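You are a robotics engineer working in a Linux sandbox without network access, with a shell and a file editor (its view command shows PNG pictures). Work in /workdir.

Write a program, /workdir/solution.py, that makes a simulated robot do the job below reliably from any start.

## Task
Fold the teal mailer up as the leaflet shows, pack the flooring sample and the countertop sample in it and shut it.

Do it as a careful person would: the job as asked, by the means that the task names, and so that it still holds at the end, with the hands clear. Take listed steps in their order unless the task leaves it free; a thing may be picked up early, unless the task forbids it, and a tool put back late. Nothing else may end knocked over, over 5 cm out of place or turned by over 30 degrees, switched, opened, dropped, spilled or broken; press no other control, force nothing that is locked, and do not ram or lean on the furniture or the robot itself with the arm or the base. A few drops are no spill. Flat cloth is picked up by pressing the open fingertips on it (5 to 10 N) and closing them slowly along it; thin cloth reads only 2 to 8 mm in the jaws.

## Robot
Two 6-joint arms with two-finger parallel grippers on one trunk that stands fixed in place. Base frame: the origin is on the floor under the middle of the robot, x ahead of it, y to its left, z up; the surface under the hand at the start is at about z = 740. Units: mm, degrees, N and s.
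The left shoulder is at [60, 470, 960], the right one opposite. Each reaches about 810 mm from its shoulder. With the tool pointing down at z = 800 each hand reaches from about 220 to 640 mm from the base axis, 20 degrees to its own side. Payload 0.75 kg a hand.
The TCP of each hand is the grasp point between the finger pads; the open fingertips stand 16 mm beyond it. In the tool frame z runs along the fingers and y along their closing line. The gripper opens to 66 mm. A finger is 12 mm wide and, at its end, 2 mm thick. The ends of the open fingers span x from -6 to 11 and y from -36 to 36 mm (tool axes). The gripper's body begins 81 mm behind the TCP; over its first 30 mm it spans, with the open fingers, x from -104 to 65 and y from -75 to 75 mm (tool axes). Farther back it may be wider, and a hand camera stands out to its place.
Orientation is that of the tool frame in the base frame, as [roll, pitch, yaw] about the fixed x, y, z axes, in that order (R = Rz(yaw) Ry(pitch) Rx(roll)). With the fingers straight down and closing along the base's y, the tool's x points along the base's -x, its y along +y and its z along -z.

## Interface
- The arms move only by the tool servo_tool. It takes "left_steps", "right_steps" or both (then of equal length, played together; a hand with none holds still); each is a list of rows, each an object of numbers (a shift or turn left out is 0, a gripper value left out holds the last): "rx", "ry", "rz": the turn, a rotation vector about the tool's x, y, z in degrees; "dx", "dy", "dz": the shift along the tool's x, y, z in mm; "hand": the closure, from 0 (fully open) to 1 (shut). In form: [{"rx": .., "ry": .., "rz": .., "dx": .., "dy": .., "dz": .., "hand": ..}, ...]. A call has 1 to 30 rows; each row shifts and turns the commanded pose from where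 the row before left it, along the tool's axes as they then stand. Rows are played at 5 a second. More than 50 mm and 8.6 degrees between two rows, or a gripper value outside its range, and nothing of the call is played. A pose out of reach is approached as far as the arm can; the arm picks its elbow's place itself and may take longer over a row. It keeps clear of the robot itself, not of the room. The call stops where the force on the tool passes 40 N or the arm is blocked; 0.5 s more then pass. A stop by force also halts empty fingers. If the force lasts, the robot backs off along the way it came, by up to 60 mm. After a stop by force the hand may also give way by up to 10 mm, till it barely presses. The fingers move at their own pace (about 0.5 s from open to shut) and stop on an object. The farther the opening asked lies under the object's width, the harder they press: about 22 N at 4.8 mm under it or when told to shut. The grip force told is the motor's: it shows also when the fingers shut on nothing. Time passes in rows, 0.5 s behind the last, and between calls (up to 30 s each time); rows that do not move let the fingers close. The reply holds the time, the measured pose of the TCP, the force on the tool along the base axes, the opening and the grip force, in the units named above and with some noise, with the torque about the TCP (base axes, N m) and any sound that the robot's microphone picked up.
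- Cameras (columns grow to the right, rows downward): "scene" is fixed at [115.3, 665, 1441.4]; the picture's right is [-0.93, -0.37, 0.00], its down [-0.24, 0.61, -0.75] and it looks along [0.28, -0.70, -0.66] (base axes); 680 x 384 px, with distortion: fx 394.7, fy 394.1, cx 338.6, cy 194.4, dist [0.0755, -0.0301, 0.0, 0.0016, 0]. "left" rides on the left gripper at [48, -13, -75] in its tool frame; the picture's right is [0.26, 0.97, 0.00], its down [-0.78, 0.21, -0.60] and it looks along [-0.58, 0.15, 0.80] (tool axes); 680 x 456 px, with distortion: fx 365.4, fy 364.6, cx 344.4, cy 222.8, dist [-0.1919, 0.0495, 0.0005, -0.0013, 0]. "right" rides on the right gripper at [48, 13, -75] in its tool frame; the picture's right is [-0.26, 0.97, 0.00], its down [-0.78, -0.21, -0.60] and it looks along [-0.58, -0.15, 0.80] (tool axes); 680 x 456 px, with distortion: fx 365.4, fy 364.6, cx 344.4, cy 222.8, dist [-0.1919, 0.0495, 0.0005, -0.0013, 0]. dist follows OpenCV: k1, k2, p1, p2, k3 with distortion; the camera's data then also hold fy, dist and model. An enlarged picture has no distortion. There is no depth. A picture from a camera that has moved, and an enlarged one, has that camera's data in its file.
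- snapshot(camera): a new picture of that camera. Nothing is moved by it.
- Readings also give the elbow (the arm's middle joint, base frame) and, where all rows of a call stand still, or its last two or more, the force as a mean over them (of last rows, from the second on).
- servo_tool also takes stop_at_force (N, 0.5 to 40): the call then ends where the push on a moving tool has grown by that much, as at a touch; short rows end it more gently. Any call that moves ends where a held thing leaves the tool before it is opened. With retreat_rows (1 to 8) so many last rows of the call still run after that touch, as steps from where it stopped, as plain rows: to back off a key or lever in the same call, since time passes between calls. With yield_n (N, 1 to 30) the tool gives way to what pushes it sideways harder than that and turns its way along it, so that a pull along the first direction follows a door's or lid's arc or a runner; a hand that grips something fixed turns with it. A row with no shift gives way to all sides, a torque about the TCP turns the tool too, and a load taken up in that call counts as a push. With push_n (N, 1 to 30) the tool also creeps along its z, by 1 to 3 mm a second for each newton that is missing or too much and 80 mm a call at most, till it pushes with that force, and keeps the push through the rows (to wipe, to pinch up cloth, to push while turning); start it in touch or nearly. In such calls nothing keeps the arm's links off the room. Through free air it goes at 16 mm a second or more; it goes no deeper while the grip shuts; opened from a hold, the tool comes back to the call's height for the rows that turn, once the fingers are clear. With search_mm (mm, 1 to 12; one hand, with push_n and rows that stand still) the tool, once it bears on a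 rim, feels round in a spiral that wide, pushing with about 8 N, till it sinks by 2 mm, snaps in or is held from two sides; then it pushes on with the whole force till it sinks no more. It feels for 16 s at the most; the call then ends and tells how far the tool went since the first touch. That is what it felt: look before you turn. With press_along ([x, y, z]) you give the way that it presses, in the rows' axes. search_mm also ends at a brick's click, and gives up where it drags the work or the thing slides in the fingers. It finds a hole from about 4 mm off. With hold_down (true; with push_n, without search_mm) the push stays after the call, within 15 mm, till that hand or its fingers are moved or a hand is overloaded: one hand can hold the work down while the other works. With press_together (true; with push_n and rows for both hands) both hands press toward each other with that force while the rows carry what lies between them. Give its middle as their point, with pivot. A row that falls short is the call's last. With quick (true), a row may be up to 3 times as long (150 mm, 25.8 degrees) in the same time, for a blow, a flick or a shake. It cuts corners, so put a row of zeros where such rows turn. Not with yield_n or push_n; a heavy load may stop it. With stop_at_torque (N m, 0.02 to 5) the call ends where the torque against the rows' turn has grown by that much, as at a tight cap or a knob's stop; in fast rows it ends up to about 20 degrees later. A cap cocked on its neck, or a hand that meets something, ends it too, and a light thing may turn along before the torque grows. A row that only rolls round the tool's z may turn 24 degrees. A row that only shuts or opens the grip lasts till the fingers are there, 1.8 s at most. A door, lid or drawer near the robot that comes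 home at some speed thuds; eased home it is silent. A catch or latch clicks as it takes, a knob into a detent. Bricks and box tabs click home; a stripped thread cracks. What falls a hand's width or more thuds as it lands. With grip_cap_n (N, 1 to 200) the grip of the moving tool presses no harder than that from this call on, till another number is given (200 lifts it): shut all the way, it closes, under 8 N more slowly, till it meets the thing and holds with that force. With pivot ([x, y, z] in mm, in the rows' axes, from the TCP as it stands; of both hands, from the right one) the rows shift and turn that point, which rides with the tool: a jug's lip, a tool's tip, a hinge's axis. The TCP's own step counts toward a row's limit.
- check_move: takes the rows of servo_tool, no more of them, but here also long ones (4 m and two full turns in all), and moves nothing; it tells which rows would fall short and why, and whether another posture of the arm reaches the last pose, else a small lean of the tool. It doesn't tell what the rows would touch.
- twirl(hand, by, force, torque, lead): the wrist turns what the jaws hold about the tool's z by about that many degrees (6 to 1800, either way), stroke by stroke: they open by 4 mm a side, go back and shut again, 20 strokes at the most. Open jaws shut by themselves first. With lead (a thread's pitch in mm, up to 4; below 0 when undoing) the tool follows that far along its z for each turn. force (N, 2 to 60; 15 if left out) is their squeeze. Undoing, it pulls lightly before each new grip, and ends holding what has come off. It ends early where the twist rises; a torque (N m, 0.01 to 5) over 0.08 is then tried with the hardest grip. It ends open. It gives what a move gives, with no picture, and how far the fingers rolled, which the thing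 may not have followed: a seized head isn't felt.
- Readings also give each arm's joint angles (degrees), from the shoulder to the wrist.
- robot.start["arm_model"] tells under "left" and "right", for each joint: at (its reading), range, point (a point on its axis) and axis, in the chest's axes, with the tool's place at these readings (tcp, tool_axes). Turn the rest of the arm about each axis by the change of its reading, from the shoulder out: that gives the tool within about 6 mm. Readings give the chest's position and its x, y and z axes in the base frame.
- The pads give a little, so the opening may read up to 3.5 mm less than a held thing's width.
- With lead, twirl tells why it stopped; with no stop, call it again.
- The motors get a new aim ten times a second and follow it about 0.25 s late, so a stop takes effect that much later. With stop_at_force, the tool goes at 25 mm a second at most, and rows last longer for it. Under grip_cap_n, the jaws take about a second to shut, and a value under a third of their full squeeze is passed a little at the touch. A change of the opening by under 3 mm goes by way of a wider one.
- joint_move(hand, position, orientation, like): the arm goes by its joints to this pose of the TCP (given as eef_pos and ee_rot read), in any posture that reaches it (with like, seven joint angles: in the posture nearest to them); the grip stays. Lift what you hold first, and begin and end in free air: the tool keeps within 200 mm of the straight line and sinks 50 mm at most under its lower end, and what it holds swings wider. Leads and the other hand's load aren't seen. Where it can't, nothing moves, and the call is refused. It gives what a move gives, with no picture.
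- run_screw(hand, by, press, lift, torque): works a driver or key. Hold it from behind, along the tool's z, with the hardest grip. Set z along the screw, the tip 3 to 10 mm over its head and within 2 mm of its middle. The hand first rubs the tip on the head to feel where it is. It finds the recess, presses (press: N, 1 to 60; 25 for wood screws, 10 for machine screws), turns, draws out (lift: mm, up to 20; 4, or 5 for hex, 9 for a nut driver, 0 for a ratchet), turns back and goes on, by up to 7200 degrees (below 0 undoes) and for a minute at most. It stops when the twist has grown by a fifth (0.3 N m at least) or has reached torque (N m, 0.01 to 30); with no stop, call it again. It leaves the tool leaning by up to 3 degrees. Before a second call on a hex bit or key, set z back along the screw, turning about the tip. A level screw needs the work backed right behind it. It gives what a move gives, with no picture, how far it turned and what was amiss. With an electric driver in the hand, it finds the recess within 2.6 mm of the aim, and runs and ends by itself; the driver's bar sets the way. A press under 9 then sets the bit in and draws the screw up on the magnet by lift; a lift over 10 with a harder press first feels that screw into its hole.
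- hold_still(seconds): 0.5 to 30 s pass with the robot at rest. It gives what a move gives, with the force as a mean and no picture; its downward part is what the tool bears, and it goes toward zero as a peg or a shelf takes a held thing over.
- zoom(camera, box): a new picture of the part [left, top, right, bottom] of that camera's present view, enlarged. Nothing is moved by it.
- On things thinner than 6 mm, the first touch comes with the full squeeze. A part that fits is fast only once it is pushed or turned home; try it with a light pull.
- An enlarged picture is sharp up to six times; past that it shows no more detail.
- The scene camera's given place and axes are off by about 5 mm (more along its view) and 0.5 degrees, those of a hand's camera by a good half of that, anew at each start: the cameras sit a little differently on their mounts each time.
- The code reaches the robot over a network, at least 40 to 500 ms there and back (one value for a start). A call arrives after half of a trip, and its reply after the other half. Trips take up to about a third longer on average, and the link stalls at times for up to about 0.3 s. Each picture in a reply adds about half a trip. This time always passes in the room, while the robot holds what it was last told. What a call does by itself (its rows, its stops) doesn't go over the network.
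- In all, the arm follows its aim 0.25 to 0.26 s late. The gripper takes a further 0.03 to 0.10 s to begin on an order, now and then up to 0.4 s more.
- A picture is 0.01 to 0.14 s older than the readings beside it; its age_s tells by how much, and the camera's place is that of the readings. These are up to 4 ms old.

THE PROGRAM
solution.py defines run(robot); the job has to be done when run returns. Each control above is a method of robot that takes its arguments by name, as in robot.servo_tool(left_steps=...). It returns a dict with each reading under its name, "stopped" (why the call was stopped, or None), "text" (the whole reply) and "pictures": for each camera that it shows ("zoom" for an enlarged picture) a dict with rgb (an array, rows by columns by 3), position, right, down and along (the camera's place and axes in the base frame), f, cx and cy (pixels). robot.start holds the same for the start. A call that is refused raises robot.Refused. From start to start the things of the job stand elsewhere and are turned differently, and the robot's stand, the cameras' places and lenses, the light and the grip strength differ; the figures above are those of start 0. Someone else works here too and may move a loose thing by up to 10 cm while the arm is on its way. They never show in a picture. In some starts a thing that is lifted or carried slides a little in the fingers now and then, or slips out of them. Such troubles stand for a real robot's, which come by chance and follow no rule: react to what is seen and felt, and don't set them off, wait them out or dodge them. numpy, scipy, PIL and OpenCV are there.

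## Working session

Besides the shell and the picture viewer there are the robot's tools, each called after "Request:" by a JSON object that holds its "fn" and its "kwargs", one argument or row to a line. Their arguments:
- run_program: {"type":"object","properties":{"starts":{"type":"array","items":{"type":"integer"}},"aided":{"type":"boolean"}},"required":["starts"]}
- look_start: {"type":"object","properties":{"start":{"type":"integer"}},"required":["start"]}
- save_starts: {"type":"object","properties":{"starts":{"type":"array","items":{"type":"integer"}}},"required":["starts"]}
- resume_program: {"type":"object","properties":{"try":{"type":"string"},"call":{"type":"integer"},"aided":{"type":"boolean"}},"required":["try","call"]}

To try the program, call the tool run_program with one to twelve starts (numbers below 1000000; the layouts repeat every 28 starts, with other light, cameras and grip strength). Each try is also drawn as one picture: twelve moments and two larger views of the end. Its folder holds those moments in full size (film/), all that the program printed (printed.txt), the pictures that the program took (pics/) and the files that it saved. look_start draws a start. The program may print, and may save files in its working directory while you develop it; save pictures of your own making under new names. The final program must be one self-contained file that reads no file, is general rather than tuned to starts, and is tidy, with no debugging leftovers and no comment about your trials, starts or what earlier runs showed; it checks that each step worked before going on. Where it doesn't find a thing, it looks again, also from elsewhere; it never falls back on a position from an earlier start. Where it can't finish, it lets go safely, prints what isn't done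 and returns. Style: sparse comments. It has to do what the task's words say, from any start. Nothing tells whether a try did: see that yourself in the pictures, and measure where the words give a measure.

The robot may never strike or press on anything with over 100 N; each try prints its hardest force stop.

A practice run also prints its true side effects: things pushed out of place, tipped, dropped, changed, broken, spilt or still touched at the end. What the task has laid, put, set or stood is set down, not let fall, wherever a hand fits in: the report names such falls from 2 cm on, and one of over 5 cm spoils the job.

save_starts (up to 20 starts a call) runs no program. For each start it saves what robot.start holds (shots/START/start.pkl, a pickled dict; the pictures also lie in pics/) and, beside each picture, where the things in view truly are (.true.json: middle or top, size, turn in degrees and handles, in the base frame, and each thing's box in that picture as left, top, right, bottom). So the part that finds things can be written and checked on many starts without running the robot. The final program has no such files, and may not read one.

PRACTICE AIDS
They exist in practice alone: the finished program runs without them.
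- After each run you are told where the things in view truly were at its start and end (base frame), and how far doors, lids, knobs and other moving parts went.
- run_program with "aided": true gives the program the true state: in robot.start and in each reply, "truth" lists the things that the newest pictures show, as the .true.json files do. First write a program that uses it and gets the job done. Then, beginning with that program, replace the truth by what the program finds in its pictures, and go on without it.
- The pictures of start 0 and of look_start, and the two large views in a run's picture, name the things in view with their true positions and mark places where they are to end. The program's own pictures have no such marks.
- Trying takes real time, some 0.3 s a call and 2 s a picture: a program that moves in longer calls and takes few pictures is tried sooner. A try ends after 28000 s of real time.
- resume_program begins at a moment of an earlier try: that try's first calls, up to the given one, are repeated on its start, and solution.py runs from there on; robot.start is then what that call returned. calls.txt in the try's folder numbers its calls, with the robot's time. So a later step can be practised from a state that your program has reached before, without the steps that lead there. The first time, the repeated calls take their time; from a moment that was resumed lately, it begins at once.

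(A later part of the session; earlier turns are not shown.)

Request:
{"fn": "run_program", "kwargs": {
  "starts": [31,33,34,36,37,39,40,42,43,44,46,47],
  "aided": true
}}

```text
start 31: the program ran to its end; ended at 193 s after 99 calls; force stops 0; side effects: none; picture: runs/082_start31/film.png
truly, at the start (base frame, mm): teal mailer middle [310.0, -31.0, 741.0], turned -95.0 degrees; flooring sample middle [430.0, -350.0, 748.0], turned 126.0 degrees; teal mailer inside top [314.0, -31.0, 743.0], turned -95.0 degrees; countertop sample middle [243.0, 302.0, 748.0], turned 23.0 degrees; teal mailer left wall top middle [324.0, 131.0, 741.0], turned to 0.0 degrees (shut 90.0, open 0.0); teal mailer left outer wall middle [320.0, 95.0, 741.0], turned to -0.0 degrees (shut 90.0, open 0.0); teal mailer left inner wall middle [327.0, 166.0, 741.0], turned to 0.0 degrees (shut 90.0, open 0.0); teal mailer left back ear middle [407.0, 77.0, 741.0], turned to 0.0 degrees (shut 90.0, open 0.0); teal mailer left front ear middle [232.0, 92.0, 741.0], turned to -0.0 degrees (shut 90.0, open 0.0); teal mailer back wall middle [399.0, -38.0, 741.0], turned to -0.0 degrees (shut 90.0, open 0.0); teal mailer right front ear middle [213.0, -138.0, 741.0], turned to -0.0 degrees (shut 90.0, open 0.0); teal mailer right outer wall middle [299.0, -156.0, 741.0], turned to -0.0 degrees (shut 90.0, open 0.0); teal mailer left lid wing middle [495.0, 60.0, 741.0], turned to 0.0 degrees (shut 90.0, open 0.0); teal mailer front wall middle [221.0, -23.0, 741.0], turned to 0.0 degrees (shut 90.0, open 0.0); teal mailer right wall top middle [296.0, -192.0, 741.0], turned to 0.0 degrees (shut 90.0, open 0.0); teal mailer right inner wall middle [293.0, -227.0,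 741.0], turned to 0.0 degrees (shut 90.0, open 0.0)
truly, at the end (base frame, mm): teal mailer middle [310.0, -31.0, 741.0], turned -95.0 degrees; flooring sample middle [430.0, -350.0, 748.0], turned 126.0 degrees; teal mailer inside top [314.0, -31.0, 743.0], turned -95.0 degrees; countertop sample middle [243.0, 302.0, 748.0], turned 23.0 degrees; teal mailer right inner wall middle [293.0, -227.0, 741.0], turned to 0.0 degrees (shut 90.0, open 0.0); teal mailer right wall top middle [296.0, -192.0, 741.0], turned to 0.0 degrees (shut 90.0, open 0.0); teal mailer left inner wall middle [327.0, 166.0, 741.0], turned to 0.0 degrees (shut 90.0, open 0.0); teal mailer right outer wall middle [299.0, -156.0, 741.0], turned to -0.0 degrees (shut 90.0, open 0.0); teal mailer left wall top middle [324.0, 131.0, 741.0], turned to 0.0 degrees (shut 90.0, open 0.0); teal mailer right back ear middle [387.0, -153.0, 741.0], turned to 0.0 degrees (shut 90.0, open 0.0); teal mailer left outer wall middle [320.0, 95.0, 741.0], turned to -0.0 degrees (shut 90.0, open 0.0); teal mailer right front ear middle [213.0, -138.0, 741.0], turned to -0.0 degrees (shut 90.0, open 0.0); model steps middle [295.0, 435.0, 748.0], turned -90.0 degrees; teal mailer left front ear middle [232.0, 92.0, 741.0], turned to -0.0 degrees (shut 90.0, open 0.0); model bed middle [210.0, 415.0, 753.0], turned -90.0 degrees; teal mailer right lid wing middle [477.0, -151.0, 741.0], turned to 0.0 degrees (shut 90.0, open 0.0)
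truly, parts that move: teal mailer left wall top turns from 90 (shut) to 0 (open) degrees: 0 at the start, 0 to 0 on the way, 0 at the end; teal mailer left outer wall turns from 90 (shut) to 0 (open) degrees: -0 at the start, -0 to -0 on the way, -0 at the end; teal mailer left inner wall turns from 90 (shut) to 0 (open) degrees: 0 at the start, 0 to 0 on the way, 0 at the end; teal mailer left back ear turns from 90 (shut) to 0 (open) degrees: 0 at the start, 0 to 0 on the way, 0 at the end; teal mailer left front ear turns from 90 (shut) to 0 (open) degrees: -0 at the start, -0 to -0 on the way, -0 at the end; teal mailer back wall turns from 90 (shut) to 0 (open) degrees: -0 at the start, -0 to -0 on the way, -0 at the end; teal mailer right front ear turns from 90 (shut) to 0 (open) degrees: -0 at the start, -0 to -0 on the way, -0 at the end; teal mailer right outer wall turns from 90 (shut) to 0 (open) degrees: -0 at the start, -0 to -0 on the way, -0 at the end
FAILED making room the countertop sample was not found
real 466 t 193

start 33: the program ran to its end; ended at 211 s after 89 calls; force stops 0; side effects: none; picture: runs/082_start33/film.png
truly, at the start (base frame, mm): teal mailer middle [279.0, 18.0, 741.0], turned -74.0 degrees; flooring sample middle [258.0, -291.0, 748.0], turned -12.0 degrees; countertop sample middle [266.0, 419.0, 748.0], turned 51.0 degrees; teal mailer right outer wall middle [313.0, -103.0, 741.0], turned to -0.0 degrees (shut 90.0, open 0.0); teal mailer right back ear middle [395.0, -69.0, 741.0], turned to 0.0 degrees (shut 90.0, open 0.0); teal mailer right wall top middle [323.0, -138.0, 741.0], turned to 0.0 degrees (shut 90.0, open 0.0); teal mailer right inner wall middle [332.0, -172.0, 741.0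], turned to 0.0 degrees (shut 90.0, open 0.0); teal mailer back wall middle [365.0, 42.0, 741.0], turned to -0.0 degrees (shut 90.0, open 0.0); teal mailer right lid wing middle [478.0, -37.0, 741.0], turned to 0.0 degrees (shut 90.0, open 0.0); teal mailer front wall middle [194.0, -6.0, 741.0], turned to 0.0 degrees (shut 90.0, open 0.0); teal mailer lid middle [449.0, 65.0, 741.0], turned to -0.0 degrees (shut 90.0, open 0.0); teal mailer left lid wing middle [421.0, 168.0, 741.0], turned to 0.0 degrees (shut 90.0, open 0.0); teal mailer left back ear middle [333.0, 152.0, 741.0], turned to 0.0 degrees (shut 90.0, open 0.0); teal mailer left outer wall middle [246.0, 139.0, 741.0], turned to -0.0 degrees (shut 90.0, open 0.0); teal mailer tuck flap middle [530.0, 88.0, 741.0], turned to -0.0 degrees (shut 90.0, open 0.0); teal mailer left wall top middle [236.0, 174.0, 741.0], turned to 0.0 degrees (shut 90.0, open 0.0)
truly, at the end (base frame, mm): teal mailer middle [279.0, 18.0, 741.0], turned -74.0 degrees; flooring sample middle [258.0, -291.0, 748.0], turned -12.0 degrees; teal mailer inside top [283.0, 19.0, 743.0], turned -74.0 degrees; countertop sample middle [266.0, 419.0, 748.0], turned 51.0 degrees; teal mailer right inner wall middle [332.0, -172.0, 741.0], turned to 0.0 degrees (shut 90.0, open 0.0); teal mailer left inner wall middle [227.0, 208.0, 741.0], turned to 0.0 degrees (shut 90.0, open 0.0); teal mailer left back ear middle [333.0, 152.0, 741.0], turned to 0.0 degrees (shut 90.0, open 0.0); teal mailer left wall top middle [236.0, 174.0, 741.0], turned to 0.0 degrees (shut 90.0, open 0.0); teal mailer right wall top middle [323.0, -138.0, 741.0], turned to 0.0 degrees (shut 90.0, open 0.0); teal mailer left outer wall middle [246.0, 139.0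, 741.0], turned to -0.0 degrees (shut 90.0, open 0.0); teal mailer left lid wing middle [421.0, 168.0, 741.0], turned to 0.0 degrees (shut 90.0, open 0.0); teal mailer right outer wall middle [313.0, -103.0, 741.0], turned to -0.0 degrees (shut 90.0, open 0.0); teal mailer right front ear middle [226.0, -116.0, 741.0], turned to -0.0 degrees (shut 90.0, open 0.0); teal mailer right back ear middle [395.0, -69.0, 741.0], turned to 0.0 degrees (shut 90.0, open 0.0); teal mailer left front ear middle [164.0, 105.0, 741.0], turned to -0.0 degrees (shut 90.0, open 0.0); teal mailer back wall middle [365.0, 42.0, 741.0], turned to -0.0 degrees (shut 90.0, open 0.0)
truly, parts that move: teal mailer right outer wall turns from 90 (shut) to 0 (open) degrees: -0 at the start, -0 to -0 on the way, -0 at the end; teal mailer right back ear turns from 90 (shut) to 0 (open) degrees: 0 at the start, 0 to 0 on the way, 0 at the end; teal mailer right wall top turns from 90 (shut) to 0 (open) degrees: 0 at the start, 0 to 0 on the way, 0 at the end; teal mailer right inner wall turns from 90 (shut) to 0 (open) degrees: 0 at the start, 0 to 0 on the way, 0 at the end; teal mailer back wall turns from 90 (shut) to 0 (open) degrees: -0 at the start, -0 to -0 on the way, -0 at the end; teal mailer right lid wing turns from 90 (shut) to 0 (open) degrees: 0 at the start, 0 to 0 on the way, 0 at the end; teal mailer front wall turns from 90 (shut) to 0 (open) degrees: 0 at the start, 0 to 0 on the way, 0 at the end; teal mailer lid turns from 90 (shut) to 0 (open) degrees: -0 at the start, -0 to -0 on the way, -0 at the end
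FAILED making room the flooring sample was not found
real 491 t 211

start 34: the program ran to its end; ended at 1565 s after 878 calls; force stops 1, the hardest at 40 N; side effects: none; picture: runs/082_start34/film.png
truly, at the start (base frame, mm): teal mailer middle [307.0, 96.0, 741.0], turned -101.0 degrees; flooring sample middle [481.0, -273.0, 748.0], turned -179.0 degrees; teal mailer inside top [311.0, 95.0, 743.0], turned -101.0 degrees; countertop sample middle [511.0, 276.0, 748.0], turned 131.0 degrees; teal mailer right back ear middle [371.0, -34.0, 741.0], turned to 0.0 degrees (shut 90.0, open 0.0); teal mailer right outer wall middle [283.0, -28.0, 741.0], turned to -0.0 degrees (shut 90.0, open 0.0); teal mailer right wall top middle [276.0, -63.0, 741.0], turned to 0.0 degrees (shut 90.0, open 0.0); teal mailer right inner wall middle [269.0, -97.0, 741.0], turned to 0.0 degrees (shut 90.0, open 0.0); teal mailer right lid wing middle [460.0, -42.0, 741.0], turned to 0.0 degrees (shut 90.0, open 0.0); teal mailer back wall middle [395.0, 79.0, 741.0], turned to -0.0 degrees (shut 90.0, open 0.0); teal mailer right front ear middle [199.0, 0.0, 741.0], turned to -0.0 degrees (shut 90.0, open 0.0); teal mailer left inner wall middle [345.0, 289.0, 741.0], turned to 0.0 degrees (shut 90.0, open 0.0); teal mailer lid middle [480.0, 62.0, 741.0], turned to -0.0 degrees (shut 90.0, open 0.0); teal mailer left wall top middle [339.0, 255.0, 741.0], turned to 0.0 degrees (shut 90.0, open 0.0); teal mailer left back ear middle [415.0, 192.0, 741.0], turned to 0.0 degrees (shut 90.0, open 0.0); teal mailer left outer wall middle [332.0, 220.0, 741.0], turned to -0.0 degrees (shut 90.0, open 0.0)
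truly, at the end (base frame, mm): teal mailer middle [342.0, 3.0, 741.0], turned -93.0 degrees; teal mailer left wall top middle [347.0, 93.0, 806.0], turned to 93.0 degrees (shut 90.0, open 0.0); teal mailer right wall top middle [336.0, -87.0, 806.0], turned to 91.4 degrees (shut 90.0, open 0.0); teal mailer left outer wall middle [347.0, 97.0, 774.0], turned to 89.6 degrees (shut 90.0, open 0.0); teal mailer right outer wall middle [336.0, -90.0, 774.0], turned to 89.6 degrees (shut 90.0, open 0.0); teal mailer left inner wall middle [346.0, 90.0, 774.0], turned to 86.3 degrees (shut 90.0, open 0.0); teal mailer left lid wing middle [349.0, 82.0, 780.0], turned to 96.7 degrees (shut 90.0, open 0.0); teal mailer right inner wall middle [337.0, -83.0, 774.0], turned to 87.9 degrees (shut 90.0, open 0.0); teal mailer right lid wing middle [340.0, -77.0, 780.0], turned to 94.5 degrees (shut 90.0, open 0.0); model bed middle [260.0, 565.0, 753.0], turned -90.0 degrees; model steps middle [345.0, 585.0, 748.0], turned -90.0 degrees; teal mailer lid middle [344.0, 3.0, 804.0], turned to 92.9 degrees (shut 90.0, open 0.0); model roof middle [475.0, 625.0, 763.0], turned -88.0 degrees; model sofa middle [255.0, 640.0, 752.0], turned -90.0 degrees; teal mailer tuck flap middle [289.0, 6.0, 773.0], turned to 86.5 degrees (shut 90.0, open 0.0); teal mailer front wall middle [286.0, 6.0, 774.0], turned to 91.2 degrees (shut 90.0, open 0.0)
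truly, parts that move: teal mailer right back ear turns from 90 (shut) to 0 (open) degrees: 0 at the start, 0 to 172 on the way, 89.5 at the end; teal mailer right outer wall turns from 90 (shut) to 0 (open) degrees: -0 at the start, -0.2 to 90.7 on the way, 89.6 at the end; teal mailer right wall top turns from 90 (shut) to 0 (open) degrees: 0 at the start, -0.3 to 98.2 on the way, 91.4 at the end; teal mailer right inner wall turns from 90 (shut) to 0 (open) degrees: 0 at the start, -0.1 to 109.6 on the way, 87.9 at the end; teal mailer right lid wing turns from 90 (shut) to 0 (open) degrees: 0 at the start, 0 to 167.1 on the way, 94.5 at the end; teal mailer back wall turns from 90 (shut) to 0 (open) degrees: -0 at the start, -0.3 to 92.4 on the way, 89.3 at the end; teal mailer right front ear turns from 90 (shut) to 0 (open) degrees: -0 at the start, -36 to 172 on the way, 89.5 at the end; teal mailer left inner wall turns from 90 (shut) to 0 (open) degrees: 0 at the start, -0.1 to 108.3 on the way, 86.3 at the end
forced shut failure
real 2281 t 1565

start 36: the program ran to its end; ended at 1884 s after 875 calls; force stops 0; side effects: none; picture: runs/082_start36/film.png
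truly, at the start (base frame, mm): teal mailer middle [297.0, -21.0, 741.0], turned -98.0 degrees; flooring sample middle [379.0, -299.0, 748.0], turned -175.0 degrees; teal mailer inside top [301.0, -21.0, 743.0], turned -98.0 degrees; countertop sample middle [347.0, 301.0, 748.0], turned 83.0 degrees; teal mailer left inner wall middle [326.0, 174.0, 741.0], turned to 0.0 degrees (shut 90.0, open 0.0); teal mailer left wall top middle [321.0, 139.0, 741.0], turned to 0.0 degrees (shut 90.0, open 0.0); teal mailer left back ear middle [401.0, 80.0, 741.0], turned to 0.0 degrees (shut 90.0, open 0.0); teal mailer left outer wall middle [316.0, 104.0, 741.0], turned to -0.0 degrees (shut 90.0, open 0.0); teal mailer left lid wing middle [487.0, 58.0, 741.0], turned to 0.0 degrees (shut 90.0, open 0.0); teal mailer right back ear middle [367.0, -147.0, 741.0], turned to 0.0 degrees (shut 90.0, open 0.0); teal mailer right outer wall middle [278.0, -145.0, 741.0], turned to -0.0 degrees (shut 90.0, open 0.0); teal mailer left front ear middle [227.0, 106.0, 741.0], turned to -0.0 degrees (shut 90.0, open 0.0); teal mailer right wall top middle [273.0, -181.0, 741.0], turned to 0.0 degrees (shut 90.0, open 0.0); teal mailer back wall middle [385.0, -34.0, 741.0], turned to -0.0 degrees (shut 90.0, open 0.0); teal mailer right inner wall middle [268.0, -216.0, 741.0], turned to 0.0 degrees (shut 90.0, open 0.0); teal mailer right lid wing middle [456.0, -152.0, 741.0], turned to 0.0 degrees (shut 90.0, open 0.0)
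truly, at the end (base frame, mm): teal mailer middle [353.0, 6.0, 741.0], turned -94.0 degrees; teal mailer left wall top middle [359.0, 96.0, 806.0], turned to 92.0 degrees (shut 90.0, open 0.0); teal mailer right wall top middle [348.0, -84.0, 807.0], turned to 90.3 degrees (shut 90.0, open 0.0); model steps middle [295.0, 535.0, 748.0], turned -90.0 degrees; teal mailer left outer wall middle [359.0, 100.0, 774.0], turned to 89.6 degrees (shut 90.0, open 0.0); teal mailer left inner wall middle [359.0, 92.0, 774.0], turned to 87.3 degrees (shut 90.0, open 0.0); model bed middle [210.0, 515.0, 753.0], turned -90.0 degrees; teal mailer right outer wall middle [348.0, -87.0, 774.0], turned to 89.6 degrees (shut 90.0, open 0.0); teal mailer left lid wing middle [361.0, 86.0, 780.0], turned to 94.6 degrees (shut 90.0, open 0.0); teal mailer right inner wall middle [348.0, -80.0, 775.0], turned to 89.1 degrees (shut 90.0, open 0.0); model roof middle [425.0, 575.0, 763.0], turned -88.0 degrees; teal mailer right lid wing middle [352.0, -73.0, 781.0], turned to 95.8 degrees (shut 90.0, open 0.0); model sofa middle [205.0, 590.0, 752.0], turned -90.0 degrees; model porch middle [285.0, 625.0, 758.0], turned -90.0 degrees; teal mailer lid middle [356.0, 6.0, 804.0], turned to 92.9 degrees (shut 90.0, open 0.0); teal mailer tuck flap middle [301.0, 10.0, 773.0], turned to 86.6 degrees (shut 90.0, open 0.0)
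truly, parts that move: teal mailer left inner wall turns from 90 (shut) to 0 (open) degrees: 0 at the start, -0.1 to 109.3 on the way, 87.3 at the end; teal mailer left wall top turns from 90 (shut) to 0 (open) degrees: 0 at the start, -0.2 to 93.8 on the way, 92 at the end; teal mailer left back ear turns from 90 (shut) to 0 (open) degrees: 0 at the start, 0 to 172 on the way, 89.5 at the end; teal mailer left outer wall turns from 90 (shut) to 0 (open) degrees: -0 at the start, -0.1 to 91.3 on the way, 89.6 at the end; teal mailer left lid wing turns from 90 (shut) to 0 (open) degrees: 0 at the start, 0 to 165 on the way, 94.6 at the end; teal mailer right back ear turns from 90 (shut) to 0 (open) degrees: 0 at the start, 0 to 172 on the way, 89.5 at the end; teal mailer right outer wall turns from 90 (shut) to 0 (open) degrees: -0 at the start, -0.1 to 90.8 on the way, 89.6 at the end; teal mailer left front ear turns from 90 (shut) to 0 (open) degrees: -0 at the start, -36.1 to 172 on the way, 89.5 at the end
forced shut failure
real 2467 t 1882

start 37: the program ran to its end; ended at 194 s after 95 calls; force stops 0; side effects: none; picture: runs/082_start37/film.png
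truly, at the start (base frame, mm): teal mailer middle [338.0, 37.0, 741.0], turned -122.0 degrees; flooring sample middle [397.0, -308.0, 748.0], turned 5.0 degrees; teal mailer inside top [341.0, 35.0, 743.0], turned -122.0 degrees; countertop sample middle [482.0, 334.0, 748.0], turned 132.0 degrees; teal mailer left inner wall middle [442.0, 205.0, 741.0], turned to 0.0 degrees (shut 90.0, open 0.0); teal mailer left wall top middle [423.0, 175.0, 741.0], turned to 0.0 degrees (shut 90.0, open 0.0); teal mailer left outer wall middle [404.0, 144.0, 741.0], turned to -0.0 degrees (shut 90.0, open 0.0); teal mailer left front ear middle [324.0, 181.0, 741.0], turned to -0.0 degrees (shut 90.0, open 0.0); teal mailer left back ear middle [473.0, 89.0, 741.0], turned to 0.0 degrees (shut 90.0, open 0.0); teal mailer front wall middle [262.0, 84.0, 741.0], turned to 0.0 degrees (shut 90.0, open 0.0); teal mailer right wall top middle [253.0, -100.0, 741.0], turned to 0.0 degrees (shut 90.0, open 0.0); teal mailer right outer wall middle [271.0, -70.0, 741.0], turned to -0.0 degrees (shut 90.0, open 0.0); teal mailer right inner wall middle [234.0, -130.0, 741.0], turned to 0.0 degrees (shut 90.0, open 0.0); teal mailer right back ear middle [352.0, -107.0, 741.0], turned to 0.0 degrees (shut 90.0, open 0.0); teal mailer right front ear middle [203.0, -14.0, 741.0], turned to -0.0 degrees (shut 90.0, open 0.0); teal mailer back wall middle [414.0, -10.0, 741.0], turned to -0.0 degrees (shut 90.0, open 0.0)
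truly, at the end (base frame, mm): teal mailer middle [338.0, 37.0, 741.0], turned -122.0 degrees; flooring sample middle [397.0, -308.0, 748.0], turned 5.0 degrees; teal mailer inside top [341.0, 35.0, 743.0], turned -122.0 degrees; countertop sample middle [482.0, 334.0, 748.0], turned 132.0 degrees; teal mailer left front ear middle [324.0, 181.0, 741.0], turned to -0.0 degrees (shut 90.0, open 0.0); teal mailer left inner wall middle [442.0, 205.0, 741.0], turned to 0.0 degrees (shut 90.0, open 0.0); teal mailer left wall top middle [423.0, 175.0, 741.0], turned to 0.0 degrees (shut 90.0, open 0.0); teal mailer left outer wall middle [404.0, 144.0, 741.0], turned to -0.0 degrees (shut 90.0, open 0.0); teal mailer right inner wall middle [234.0, -130.0, 741.0], turned to 0.0 degrees (shut 90.0, open 0.0); teal mailer right back ear middle [352.0, -107.0, 741.0], turned to 0.0 degrees (shut 90.0, open 0.0); teal mailer right lid wing middle [432.0, -146.0, 741.0], turned to 0.0 degrees (shut 90.0, open 0.0); teal mailer right wall top middle [253.0, -100.0, 741.0], turned to 0.0 degrees (shut 90.0, open 0.0); teal mailer front wall middle [262.0, 84.0, 741.0], turned to 0.0 degrees (shut 90.0, open 0.0); teal mailer right outer wall middle [271.0, -70.0, 741.0], turned to -0.0 degrees (shut 90.0, open 0.0); teal mailer left back ear middle [473.0, 89.0, 741.0], turned to 0.0 degrees (shut 90.0, open 0.0); teal mailer lid middle [488.0, -56.0, 741.0], turned to -0.0 degrees (shut 90.0, open 0.0)
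truly, parts that move: teal mailer left inner wall turns from 90 (shut) to 0 (open) degrees: 0 at the start, 0 to 0 on the way, 0 at the end; teal mailer left wall top turns from 90 (shut) to 0 (open) degrees: 0 at the start, 0 to 0 on the way, 0 at the end; teal mailer left outer wall turns from 90 (shut) to 0 (open) degrees: -0 at the start, -0 to -0 on the way, -0 at the end; teal mailer left front ear turns from 90 (shut) to 0 (open) degrees: -0 at the start, -0 to -0 on the way, -0 at the end; teal mailer left back ear turns from 90 (shut) to 0 (open) degrees: 0 at the start, 0 to 0 on the way, 0 at the end; teal mailer front wall turns from 90 (shut) to 0 (open) degrees: 0 at the start, 0 to 0 on the way, 0 at the end; teal mailer right wall top turns from 90 (shut) to 0 (open) degrees: 0 at the start, 0 to 0 on the way, 0 at the end; teal mailer right outer wall turns from 90 (shut) to 0 (open) degrees: -0 at the start, -0 to -0 on the way, -0 at the end
FAILED making room the flooring sample was not found
real 484 t 194

start 39: the program ran to its end; ended at 1970 s after 907 calls; force stops 0; side effects: none; picture: runs/082_start39/film.png
truly, at the start (base frame, mm): teal mailer middle [340.0, 5.0, 741.0], turned -114.0 degrees; flooring sample middle [353.0, -331.0, 748.0], turned -22.0 degrees; teal mailer inside top [344.0, 3.0, 743.0], turned -114.0 degrees; countertop sample middle [436.0, 327.0, 748.0], turned 149.0 degrees; teal mailer left inner wall middle [420.0, 185.0, 741.0], turned to 0.0 degrees (shut 90.0, open 0.0); teal mailer left wall top middle [406.0, 152.0, 741.0], turned to 0.0 degrees (shut 90.0, open 0.0); teal mailer left outer wall middle [391.0, 120.0, 741.0], turned to -0.0 degrees (shut 90.0, open 0.0);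 teal mailer left front ear middle [307.0, 145.0, 741.0], turned to -0.0 degrees (shut 90.0, open 0.0); teal mailer right outer wall middle [289.0, -111.0, 741.0], turned to -0.0 degrees (shut 90.0, open 0.0); teal mailer right wall top middle [274.0, -143.0, 741.0], turned to 0.0 degrees (shut 90.0, open 0.0); teal mailer right inner wall middle [260.0, -176.0, 741.0], turned to 0.0 degrees (shut 90.0, open 0.0); teal mailer left back ear middle [467.0, 74.0, 741.0], turned to 0.0 degrees (shut 90.0, open 0.0); teal mailer right front ear middle [213.0, -65.0, 741.0], turned to -0.0 degrees (shut 90.0, open 0.0); teal mailer right back ear middle [373.0, -136.0, 741.0], turned to 0.0 degrees (shut 90.0, open 0.0); teal mailer front wall middle [259.0, 41.0, 741.0], turned to 0.0 degrees (shut 90.0, open 0.0); teal mailer back wall middle [422.0, -32.0, 741.0], turned to -0.0 degrees (shut 90.0, open 0.0)
truly, at the end (base frame, mm): teal mailer middle [403.0, 28.0, 741.0], turned -52.0 degrees; flooring sample middle [400.0, 24.0, 751.0], turned -54.0 degrees; teal mailer inside top [406.0, 31.0, 743.0], turned -52.0 degrees; countertop sample middle [394.0, 25.0, 767.0], turned -54.0 degrees; teal mailer left lid wing middle [365.0, 99.0, 841.0], turned to 98.6 degrees (shut 90.0, open 0.0); teal mailer left wall top middle [347.0, 100.0, 806.0], turned to 93.1 degrees (shut 90.0, open 0.0); teal mailer left outer wall middle [345.0, 102.0, 774.0], turned to 89.5 degrees (shut 90.0, open 0.0); teal mailer left back ear middle [374.0, 121.0, 775.0], turned to 89.5 degrees (shut 90.0, open 0.0); teal mailer left inner wall middle [350.0, 97.0, 774.0], turned to 86.3 degrees (shut 90.0, open 0.0); teal mailer tuck flap middle [387.0, 16.0, 912.0], turned to 35.9 degrees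 (shut 90.0, open 0.0); teal mailer lid middle [430.0, 50.0, 853.0], turned to 36.1 degrees (shut 90.0, open 0.0); teal mailer back wall middle [450.0, 65.0, 774.0], turned to 84.7 degrees (shut 90.0, open 0.0); teal mailer front wall middle [357.0, -7.0, 774.0], turned to 87.6 degrees (shut 90.0, open 0.0); teal mailer right lid wing middle [462.0, -25.0, 841.0], turned to 98.2 degrees (shut 90.0, open 0.0); teal mailer right front ear middle [432.0, -63.0, 774.0], turned to 89.5 degrees (shut 90.0, open 0.0); teal mailer right wall top middle [458.0, -43.0, 806.0], turned to 92.0 degrees (shut 90.0, open 0.0)
truly, parts that move: teal mailer left inner wall turns from 90 (shut) to 0 (open) degrees: 0 at the start, -0.1 to 109.5 on the way, 86.3 at the end; teal mailer left wall top turns from 90 (shut) to 0 (open) degrees: 0 at the start, -0.3 to 95 on the way, 93.1 at the end; teal mailer left outer wall turns from 90 (shut) to 0 (open) degrees: -0 at the start, -0.1 to 91 on the way, 89.5 at the end; teal mailer left front ear turns from 90 (shut) to 0 (open) degrees: -0 at the start, -60.8 to 172 on the way, 89.5 at the end; teal mailer right outer wall turns from 90 (shut) to 0 (open) degrees: -0 at the start, -0.2 to 90.8 on the way, 89.5 at the end; teal mailer right wall top turns from 90 (shut) to 0 (open) degrees: 0 at the start, -0.4 to 98.2 on the way, 92 at the end; teal mailer right inner wall turns from 90 (shut) to 0 (open) degrees: 0 at the start, 0 to 109.4 on the way, 87.4 at the end; teal mailer left back ear turns from 90 (shut) to 0 (open) degrees: 0 at the start, 0 to 172 on the way, 89.5 at the end
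forced shut failure
FAILED shutting the lid an arm was stopped: out of reach
real 2562 t 1970

start 40: the program ran to its end; ended at 890 s after 529 calls; force stops 1, the hardest at 40 N; side effects: mailer front is still touched; mailer left back ear is still touched; picture: runs/082_start40/film.png
truly, at the start (base frame, mm): teal mailer middle [322.0, -44.0, 741.0], turned -92.0 degrees; flooring sample middle [402.0, -410.0, 748.0], turned -54.0 degrees; teal mailer inside top [326.0, -45.0, 743.0], turned -92.0 degrees; countertop sample middle [360.0, 273.0, 748.0], turned 92.0 degrees; teal mailer left wall top middle [326.0, 117.0, 741.0], turned to 0.0 degrees (shut 90.0, open 0.0); teal mailer left outer wall middle [325.0, 82.0, 741.0], turned to -0.0 degrees (shut 90.0, open 0.0); teal mailer left inner wall middle [327.0, 153.0, 741.0], turned to 0.0 degrees (shut 90.0, open 0.0); teal mailer left back ear middle [412.0, 68.0, 741.0], turned to 0.0 degrees (shut 90.0, open 0.0); teal mailer right back ear middle [406.0, -162.0, 741.0], turned to 0.0 degrees (shut 90.0, open 0.0); teal mailer right inner wall middle [316.0, -241.0, 741.0], turned to 0.0 degrees (shut 90.0, open 0.0); teal mailer left front ear middle [237.0, 73.0, 741.0], turned to -0.0 degrees (shut 90.0, open 0.0); teal mailer right wall top middle [317.0, -206.0, 741.0], turned to 0.0 degrees (shut 90.0, open 0.0); teal mailer right outer wall middle [318.0, -170.0, 741.0], turned to -0.0 degrees (shut 90.0, open 0.0); teal mailer right lid wing middle [495.0, -155.0, 741.0], turned to 0.0 degrees (shut 90.0, open 0.0); teal mailer left lid wing middle [501.0, 56.0, 741.0], turned to 0.0 degrees (shut 90.0, open 0.0); teal mailer back wall middle [411.0, -47.0,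 741.0], turned to -0.0 degrees (shut 90.0, open 0.0)
truly, at the end (base frame, mm): teal mailer middle [312.0, 23.0, 741.0], turned -75.0 degrees; flooring sample middle [402.0, -410.0, 748.0], turned -54.0 degrees; teal mailer inside top [316.0, 24.0, 743.0], turned -75.0 degrees; countertop sample middle [363.0, 305.0, 748.0], turned 179.0 degrees; teal mailer left back ear middle [317.0, 117.0, 772.0], turned to 90.1 degrees (shut 90.0, open 0.0); teal mailer left front ear middle [258.0, 97.0, 773.0], turned to 100.5 degrees (shut 90.0, open 0.0); teal mailer front wall middle [257.0, 8.0, 774.0], turned to 88.3 degrees (shut 90.0, open 0.0); teal mailer left outer wall middle [279.0, 144.0, 742.0], turned to 0.4 degrees (shut 90.0, open 0.0); teal mailer left lid wing middle [334.0, 139.0, 861.0], turned to 0.3 degrees (shut 90.0, open 0.0); teal mailer left wall top middle [270.0, 179.0, 742.0], turned to 0.2 degrees (shut 90.0, open 0.0); teal mailer right back ear middle [364.0, -51.0, 772.0], turned to 101.9 degrees (shut 90.0, open 0.0); teal mailer back wall middle [365.0, 37.0, 774.0], turned to 92.4 degrees (shut 90.0, open 0.0); teal mailer right outer wall middle [345.0, -99.0, 742.0], turned to 0.2 degrees (shut 90.0, open 0.0); teal mailer left inner wall middle [260.0, 212.0, 748.0], turned to 10.4 degrees (shut 90.0, open 0.0); teal mailer lid middle [362.0, 36.0, 861.0], turned to 0.1 degrees (shut 90.0, open 0.0); teal mailer right lid wing middle [389.0, -66.0, 862.0], turned to 0.3 degrees (shut 90.0, open 0.0)
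truly, parts that move: teal mailer left wall top turns from 90 (shut) to 0 (open) degrees: 0 at the start, -0.3 to 4.8 on the way, 0.2 at the end; teal mailer left outer wall turns from 90 (shut) to 0 (open) degrees: -0 at the start, -0.2 to 0.7 on the way, 0.4 at the end; teal mailer left inner wall turns from 90 (shut) to 0 (open) degrees: 0 at the start, 0 to 29.2 on the way, 10.4 at the end; teal mailer left back ear turns from 90 (shut) to 0 (open) degrees: 0 at the start, 0 to 172 on the way, 90.1 at the end; teal mailer right back ear turns from 90 (shut) to 0 (open) degrees: 0 at the start, 0 to 172 on the way, 101.9 at the end; teal mailer right inner wall turns from 90 (shut) to 0 (open) degrees: 0 at the start, -0.2 to 28.9 on the way, 10.5 at the end; teal mailer left front ear turns from 90 (shut) to 0 (open) degrees: -0 at the start, -47.9 to 172 on the way, 100.5 at the end; teal mailer right wall top turns from 90 (shut) to 0 (open) degrees: 0 at the start, -1 to 4.6 on the way, -1 at the end
FAILED back wall the mailer was lost from sight
real 1530 t 885

start 42: the program ran to its end; ended at 1928 s after 874 calls; force stops 0; side effects: none; picture: runs/082_start42/film.png
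truly, at the start (base frame, mm): teal mailer middle [324.0, -26.0, 741.0], turned -111.0 degrees; flooring sample middle [413.0, -332.0, 748.0], turned -70.0 degrees; teal mailer inside top [328.0, -28.0, 743.0], turned -111.0 degrees; countertop sample middle [383.0, 284.0, 748.0], turned -147.0 degrees; teal mailer right back ear middle [365.0, -165.0, 741.0], turned to 0.0 degrees (shut 90.0, open 0.0); teal mailer right wall top middle [266.0, -177.0, 741.0], turned to 0.0 degrees (shut 90.0, open 0.0); teal mailer right lid wing middle [451.0, -189.0, 741.0], turned to 0.0 degrees (shut 90.0, open 0.0); teal mailer right inner wall middle [253.0, -210.0, 741.0], turned to 0.0 degrees (shut 90.0, open 0.0); teal mailer right outer wall middle [279.0, -144.0, 741.0], turned to -0.0 degrees (shut 90.0, open 0.0); teal mailer left outer wall middle [370.0, 91.0, 741.0], turned to -0.0 degrees (shut 90.0, open 0.0); teal mailer left wall top middle [383.0, 125.0, 741.0], turned to 0.0 degrees (shut 90.0, open 0.0); teal mailer left front ear middle [284.0, 113.0, 741.0], turned to -0.0 degrees (shut 90.0, open 0.0); teal mailer left inner wall middle [395.0, 158.0, 741.0], turned to 0.0 degrees (shut 90.0, open 0.0); teal mailer back wall middle [408.0, -58.0, 741.0], turned to -0.0 degrees (shut 90.0, open 0.0); teal mailer left back ear middle [448.0, 50.0, 741.0], turned to 0.0 degrees (shut 90.0, open 0.0); teal mailer lid middle [489.0, -90.0, 741.0], turned to -0.0 degrees (shut 90.0, open 0.0)
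truly, at the end (base frame, mm): teal mailer middle [350.0, 0.0, 741.0], turned -94.0 degrees; model steps middle [295.0, 435.0, 748.0], turned -90.0 degrees; model roof middle [425.0, 475.0, 763.0], turned -88.0 degrees; model bed middle [210.0, 415.0, 753.0], turned -90.0 degrees; teal mailer right wall top middle [343.0, -90.0, 806.0], turned to 90.7 degrees (shut 90.0, open 0.0); model porch middle [285.0, 525.0, 758.0], turned -90.0 degrees; teal mailer left wall top middle [356.0, 90.0, 806.0], turned to 92.1 degrees (shut 90.0, open 0.0); model sofa middle [205.0, 490.0, 752.0], turned -90.0 degrees; teal mailer right outer wall middle [343.0, -94.0, 774.0], turned to 89.6 degrees (shut 90.0, open 0.0); teal mailer left outer wall middle [357.0, 93.0, 774.0], turned to 89.6 degrees (shut 90.0, open 0.0); teal mailer right inner wall middle [343.0, -86.0, 774.0], turned to 88.6 degrees (shut 90.0, open 0.0); teal mailer right lid wing middle [347.0, -80.0, 781.0], turned to 95.2 degrees (shut 90.0, open 0.0); teal mailer left inner wall middle [356.0, 86.0, 774.0], turned to 87.2 degrees (shut 90.0, open 0.0); teal mailer left lid wing middle [359.0, 79.0, 781.0], turned to 95.3 degrees (shut 90.0, open 0.0); model tree middle [370.0, 600.0, 769.0], turned -90.0 degrees; model tree middle [450.0, 600.0, 769.0], turned -90.0 degrees
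truly, parts that move: teal mailer right back ear turns from 90 (shut) to 0 (open) degrees: 0 at the start, 0 to 172 on the way, 89.5 at the end; teal mailer right wall top turns from 90 (shut) to 0 (open) degrees: 0 at the start, -0.2 to 98.3 on the way, 90.7 at the end; teal mailer right lid wing turns from 90 (shut) to 0 (open) degrees: 0 at the start, 0 to 166.9 on the way, 95.2 at the end; teal mailer right inner wall turns from 90 (shut) to 0 (open) degrees: 0 at the start, 0 to 109.4 on the way, 88.6 at the end; teal mailer right outer wall turns from 90 (shut) to 0 (open) degrees: -0 at the start, -0.2 to 90.7 on the way, 89.6 at the end; teal mailer left outer wall turns from 90 (shut) to 0 (open) degrees: -0 at the start, -0.2 to 90.9 on the way, 89.6 at the end; teal mailer left wall top turns from 90 (shut) to 0 (open) degrees: 0 at the start, -0.3 to 93.9 on the way, 92.1 at the end; teal mailer left front ear turns from 90 (shut) to 0 (open) degrees: -0 at the start, -50.7 to 172 on the way, 89.5 at the end
real 2401 t 1925

start 43: the program ran to its end; ended at 1644 s after 855 calls; force stops 0; side effects: none; picture: runs/082_start43/film.png
truly, at the start (base frame, mm): teal mailer middle [307.0, 1.0, 741.0], turned -125.0 degrees; flooring sample middle [410.0, -291.0, 748.0], turned -167.0 degrees; teal mailer inside top [310.0, -1.0, 743.0], turned -125.0 degrees; countertop sample middle [362.0, 267.0, 748.0], turned 167.0 degrees; teal mailer left inner wall middle [419.0, 163.0, 741.0], turned to 0.0 degrees (shut 90.0, open 0.0); teal mailer left wall top middle [399.0, 134.0, 741.0], turned to 0.0 degrees (shut 90.0, open 0.0); teal mailer right back ear middle [313.0, -143.0, 741.0], turned to 0.0 degrees (shut 90.0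, open 0.0); teal mailer left outer wall middle [379.0, 105.0, 741.0], turned to -0.0 degrees (shut 90.0, open 0.0); teal mailer right lid wing middle [391.0, -187.0, 741.0], turned to 0.0 degrees (shut 90.0, open 0.0); teal mailer back wall middle [380.0, -50.0, 741.0], turned to -0.0 degrees (shut 90.0, open 0.0); teal mailer right outer wall middle [235.0, -102.0, 741.0], turned to -0.0 degrees (shut 90.0, open 0.0); teal mailer left front ear middle [301.0, 146.0, 741.0], turned to -0.0 degrees (shut 90.0, open 0.0); teal mailer right wall top middle [214.0, -132.0, 741.0], turned to 0.0 degrees (shut 90.0, open 0.0); teal mailer lid middle [452.0, -100.0, 741.0], turned to -0.0 degrees (shut 90.0, open 0.0); teal mailer right inner wall middle [194.0, -161.0, 741.0], turned to 0.0 degrees (shut 90.0, open 0.0); teal mailer left back ear middle [444.0, 46.0, 741.0], turned to 0.0 degrees (shut 90.0, open 0.0)
truly, at the end (base frame, mm): teal mailer middle [522.0, -54.0, 741.0], turned -99.0 degrees; flooring sample middle [517.0, -50.0, 751.0], turned 82.0 degrees; countertop sample middle [519.0, -46.0, 767.0], turned -97.0 degrees; teal mailer right front ear middle [476.0, -138.0, 774.0], turned to 89.5 degrees (shut 90.0, open 0.0); teal mailer right wall top middle [508.0, -143.0, 806.0], turned to 91.9 degrees (shut 90.0, open 0.0); teal mailer right lid wing middle [529.0, -134.0, 848.0], turned to 99.1 degrees (shut 90.0, open 0.0); teal mailer right outer wall middle [508.0, -146.0, 774.0], turned to 89.5 degrees (shut 90.0, open 0.0); teal mailer right inner wall middle [509.0, -139.0, 774.0], turned to 87.4 degrees (shut 90.0, open 0.0); teal mailer tuck flap middle [514.0, -53.0, 910.0], turned to 64.0 degrees (shut 90.0, open 0.0); model bed middle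 [260.0, 465.0, 753.0], turned -90.0 degrees; teal mailer right back ear middle [542.0, -148.0, 775.0], turned to 89.5 degrees (shut 90.0, open 0.0); model steps middle [345.0, 485.0, 748.0], turned -90.0 degrees; teal mailer front wall middle [465.0, -45.0, 774.0], turned to 87.4 degrees (shut 90.0, open 0.0); teal mailer lid middle [563.0, -60.0, 857.0], turned to 27.2 degrees (shut 90.0, open 0.0); teal mailer left front ear middle [504.0, 40.0, 774.0], turned to 89.5 degrees (shut 90.0, open 0.0); teal mailer left wall top middle [536.0, 35.0, 806.0], turned to 94.1 degrees (shut 90.0, open 0.0)
truly, parts that move: teal mailer left inner wall turns from 90 (shut) to 0 (open) degrees: 0 at the start, -0.1 to 108.5 on the way, 85.3 at the end; teal mailer left wall top turns from 90 (shut) to 0 (open) degrees: 0 at the start, -0.4 to 95.1 on the way, 94.1 at the end; teal mailer right back ear turns from 90 (shut) to 0 (open) degrees: 0 at the start, 0 to 172 on the way, 89.5 at the end; teal mailer left outer wall turns from 90 (shut) to 0 (open) degrees: -0 at the start, -0.2 to 91 on the way, 89.6 at the end; teal mailer right lid wing turns from 90 (shut) to 0 (open) degrees: 0 at the start, 0 to 167.7 on the way, 99.1 at the end; teal mailer back wall turns from 90 (shut) to 0 (open) degrees: -0 at the start, -0.3 to 92.5 on the way, 84.9 at the end; teal mailer right outer wall turns from 90 (shut) to 0 (open) degrees: -0 at the start, -0.2 to 90.8 on the way, 89.5 at the end; teal mailer left front ear turns from 90 (shut) to 0 (open) degrees: -0 at the start, -44.2 to 172 on the way, 89.5 at the end
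forced shut failure
FAILED shutting the lid the mailer was lost from sight
real 2332 t 1638

start 44: the program ran to its end; ended at 1765 s after 818 calls; force stops 0; side effects: none; picture: runs/082_start44/film.png
truly, at the start (base frame, mm): teal mailer middle [311.0, 49.0, 741.0], turned -59.0 degrees; flooring sample middle [427.0, -344.0, 748.0], turned 152.0 degrees; countertop sample middle [309.0, 287.0, 748.0], turned 102.0 degrees; teal mailer left back ear middle [327.0, 193.0, 741.0], turned to 0.0 degrees (shut 90.0, open 0.0); teal mailer left lid wing middle [408.0, 231.0, 741.0], turned to 0.0 degrees (shut 90.0, open 0.0); teal mailer right front ear middle [296.0, -95.0, 741.0], turned to -0.0 degrees (shut 90.0, open 0.0); teal mailer right outer wall middle [376.0, -59.0, 741.0], turned to -0.0 degrees (shut 90.0, open 0.0); teal mailer right wall top middle [395.0, -90.0, 741.0], turned to 0.0 degrees (shut 90.0, open 0.0); teal mailer back wall middle [388.0, 95.0, 741.0], turned to -0.0 degrees (shut 90.0, open 0.0); teal mailer lid middle [463.0, 140.0, 741.0], turned to -0.0 degrees (shut 90.0, open 0.0); teal mailer left outer wall middle [246.0, 157.0, 741.0], turned to -0.0 degrees (shut 90.0, open 0.0); teal mailer right inner wall middle [413.0, -120.0, 741.0], turned to 0.0 degrees (shut 90.0, open 0.0); teal mailer left wall top middle [228.0, 188.0, 741.0], turned to 0.0 degrees (shut 90.0, open 0.0); teal mailer left inner wall middle [210.0, 218.0, 741.0], turned to 0.0 degrees (shut 90.0, open 0.0); teal mailer tuck flap middle [534.0, 183.0, 741.0], turned to -0.0 degrees (shut 90.0, open 0.0); teal mailer right back ear middle [446.0, -4.0, 741.0], turned to 0.0 degrees (shut 90.0, open 0.0)
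truly, at the end (base frame, mm): teal mailer middle [337.0, 3.0, 741.0], turned -96.0 degrees; teal mailer right wall top middle [327.0, -87.0, 806.0], turned to 91.8 degrees (shut 90.0, open 0.0); teal mailer left wall top middle [347.0, 93.0, 806.0], turned to 92.3 degrees (shut 90.0, open 0.0); model steps middle [295.0, 535.0, 748.0], turned -90.0 degrees; teal mailer right outer wall middle [326.0, -90.0, 774.0], turned to 89.6 degrees (shut 90.0, open 0.0); teal mailer left outer wall middle [347.0, 96.0, 774.0], turned to 89.6 degrees (shut 90.0, open 0.0); model bed middle [210.0, 515.0, 753.0], turned -90.0 degrees; teal mailer right inner wall middle [327.0, -83.0, 774.0], turned to 87.6 degrees (shut 90.0, open 0.0); teal mailer left inner wall middle [346.0, 89.0, 774.0], turned to 87.0 degrees (shut 90.0, open 0.0); teal mailer right lid wing middle [331.0, -76.0, 781.0], turned to 97.8 degrees (shut 90.0, open 0.0); teal mailer left lid wing middle [349.0, 81.0, 781.0], turned to 98.0 degrees (shut 90.0, open 0.0); model roof middle [425.0, 575.0, 763.0], turned -88.0 degrees; model sofa middle [205.0, 590.0, 752.0], turned -90.0 degrees; model porch middle [285.0, 625.0, 758.0], turned -90.0 degrees; teal mailer lid middle [339.0, 3.0, 804.0], turned to 92.9 degrees (shut 90.0, open 0.0); teal mailer back wall middle [393.0, -3.0, 774.0], turned to 89.3 degrees (shut 90.0, open 0.0)
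truly, parts that move: teal mailer left back ear turns from 90 (shut) to 0 (open) degrees: 0 at the start, 0 to 172 on the way, 89.5 at the end; teal mailer left lid wing turns from 90 (shut) to 0 (open) degrees: 0 at the start, 0 to 167.6 on the way, 98 at the end; teal mailer right front ear turns from 90 (shut) to 0 (open) degrees: -0 at the start, -48.3 to 172 on the way, 89.5 at the end; teal mailer right outer wall turns from 90 (shut) to 0 (open) degrees: -0 at the start, -0.2 to 90.8 on the way, 89.6 at the end; teal mailer right wall top turns from 90 (shut) to 0 (open) degrees: 0 at the start, -0.2 to 98.4 on the way, 91.8 at the end; teal mailer back wall turns from 90 (shut) to 0 (open) degrees: -0 at the start, -0.3 to 92.3 on the way, 89.3 at the end; teal mailer lid turns from 90 (shut) to 0 (open) degrees: -0 at the start, -60.8 to 97.8 on the way, 92.9 at the end; teal mailer left outer wall turns from 90 (shut) to 0 (open) degrees: -0 at the start, -0.2 to 91 on the way, 89.6 at the end
real 2365 t 1763

start 46: the program ran to its end; ended at 1263 s after 677 calls; force stops 0; side effects: none; picture: runs/082_start46/film.png
truly, at the start (base frame, mm): teal mailer middle [284.0, -19.0, 741.0], turned -60.0 degrees; flooring sample middle [427.0, -374.0, 748.0], turned 117.0 degrees; teal mailer inside top [287.0, -17.0, 743.0], turned -60.0 degrees; countertop sample middle [293.0, 401.0, 748.0], turned 93.0 degrees; teal mailer right inner wall middle [382.0, -190.0, 741.0], turned to 0.0 degrees (shut 90.0, open 0.0); teal mailer right wall top middle [364.0, -159.0, 741.0], turned to 0.0 degrees (shut 90.0, open 0.0); teal mailer right outer wall middle [346.0, -128.0, 741.0], turned to -0.0 degrees (shut 90.0, open 0.0);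 teal mailer right front ear middle [265.0, -162.0, 741.0], turned to -0.0 degrees (shut 90.0, open 0.0); teal mailer right back ear middle [417.0, -75.0, 741.0], turned to 0.0 degrees (shut 90.0, open 0.0); teal mailer left back ear middle [303.0, 125.0, 741.0], turned to 0.0 degrees (shut 90.0, open 0.0); teal mailer right lid wing middle [490.0, -23.0, 741.0], turned to 0.0 degrees (shut 90.0, open 0.0); teal mailer left lid wing middle [384.0, 161.0, 741.0], turned to 0.0 degrees (shut 90.0, open 0.0); teal mailer front wall middle [207.0, -63.0, 741.0], turned to 0.0 degrees (shut 90.0, open 0.0); teal mailer back wall middle [361.0, 26.0, 741.0], turned to -0.0 degrees (shut 90.0, open 0.0); teal mailer left outer wall middle [221.0, 91.0, 741.0], turned to -0.0 degrees (shut 90.0, open 0.0); teal mailer left wall top middle [203.0, 122.0, 741.0], turned to 0.0 degrees (shut 90.0, open 0.0)
truly, at the end (base frame, mm): teal mailer middle [340.0, -10.0, 741.0], turned -87.0 degrees; flooring sample middle [346.0, -77.0, 790.0], turned 93.0 degrees; teal mailer inside top [344.0, -10.0, 743.0], turned -87.0 degrees; countertop sample middle [293.0, 401.0, 748.0], turned 93.0 degrees; teal mailer left lid wing middle [431.0, 100.0, 850.0], turned to 0.2 degrees (shut 90.0, open 0.0); teal mailer right wall top middle [345.0, -100.0, 806.0], turned to 92.0 degrees (shut 90.0, open 0.0); teal mailer right lid wing middle [441.0, -112.0, 850.0], turned to 0.2 degrees (shut 90.0, open 0.0); teal mailer left wall top middle [336.0, 80.0, 806.0], turned to 92.4 degrees (shut 90.0, open 0.0); teal mailer right outer wall middle [345.0, -104.0, 774.0], turned to 89.5 degrees (shut 90.0, open 0.0); teal mailer right front ear middle [312.0, -102.0, 773.0], turned to 89.5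 degrees (shut 90.0, open 0.0); teal mailer left outer wall middle [336.0, 83.0, 774.0], turned to 89.6 degrees (shut 90.0, open 0.0); teal mailer left front ear middle [304.0, 78.0, 773.0], turned to 89.5 degrees (shut 90.0, open 0.0); teal mailer right back ear middle [379.0, -99.0, 775.0], turned to 89.5 degrees (shut 90.0, open 0.0); teal mailer left inner wall middle [337.0, 76.0, 774.0], turned to 87.0 degrees (shut 90.0, open 0.0); teal mailer left back ear middle [371.0, 81.0, 775.0], turned to 89.5 degrees (shut 90.0, open 0.0); teal mailer lid middle [436.0, -6.0, 850.0], turned to -32.2 degrees (shut 90.0, open 0.0)
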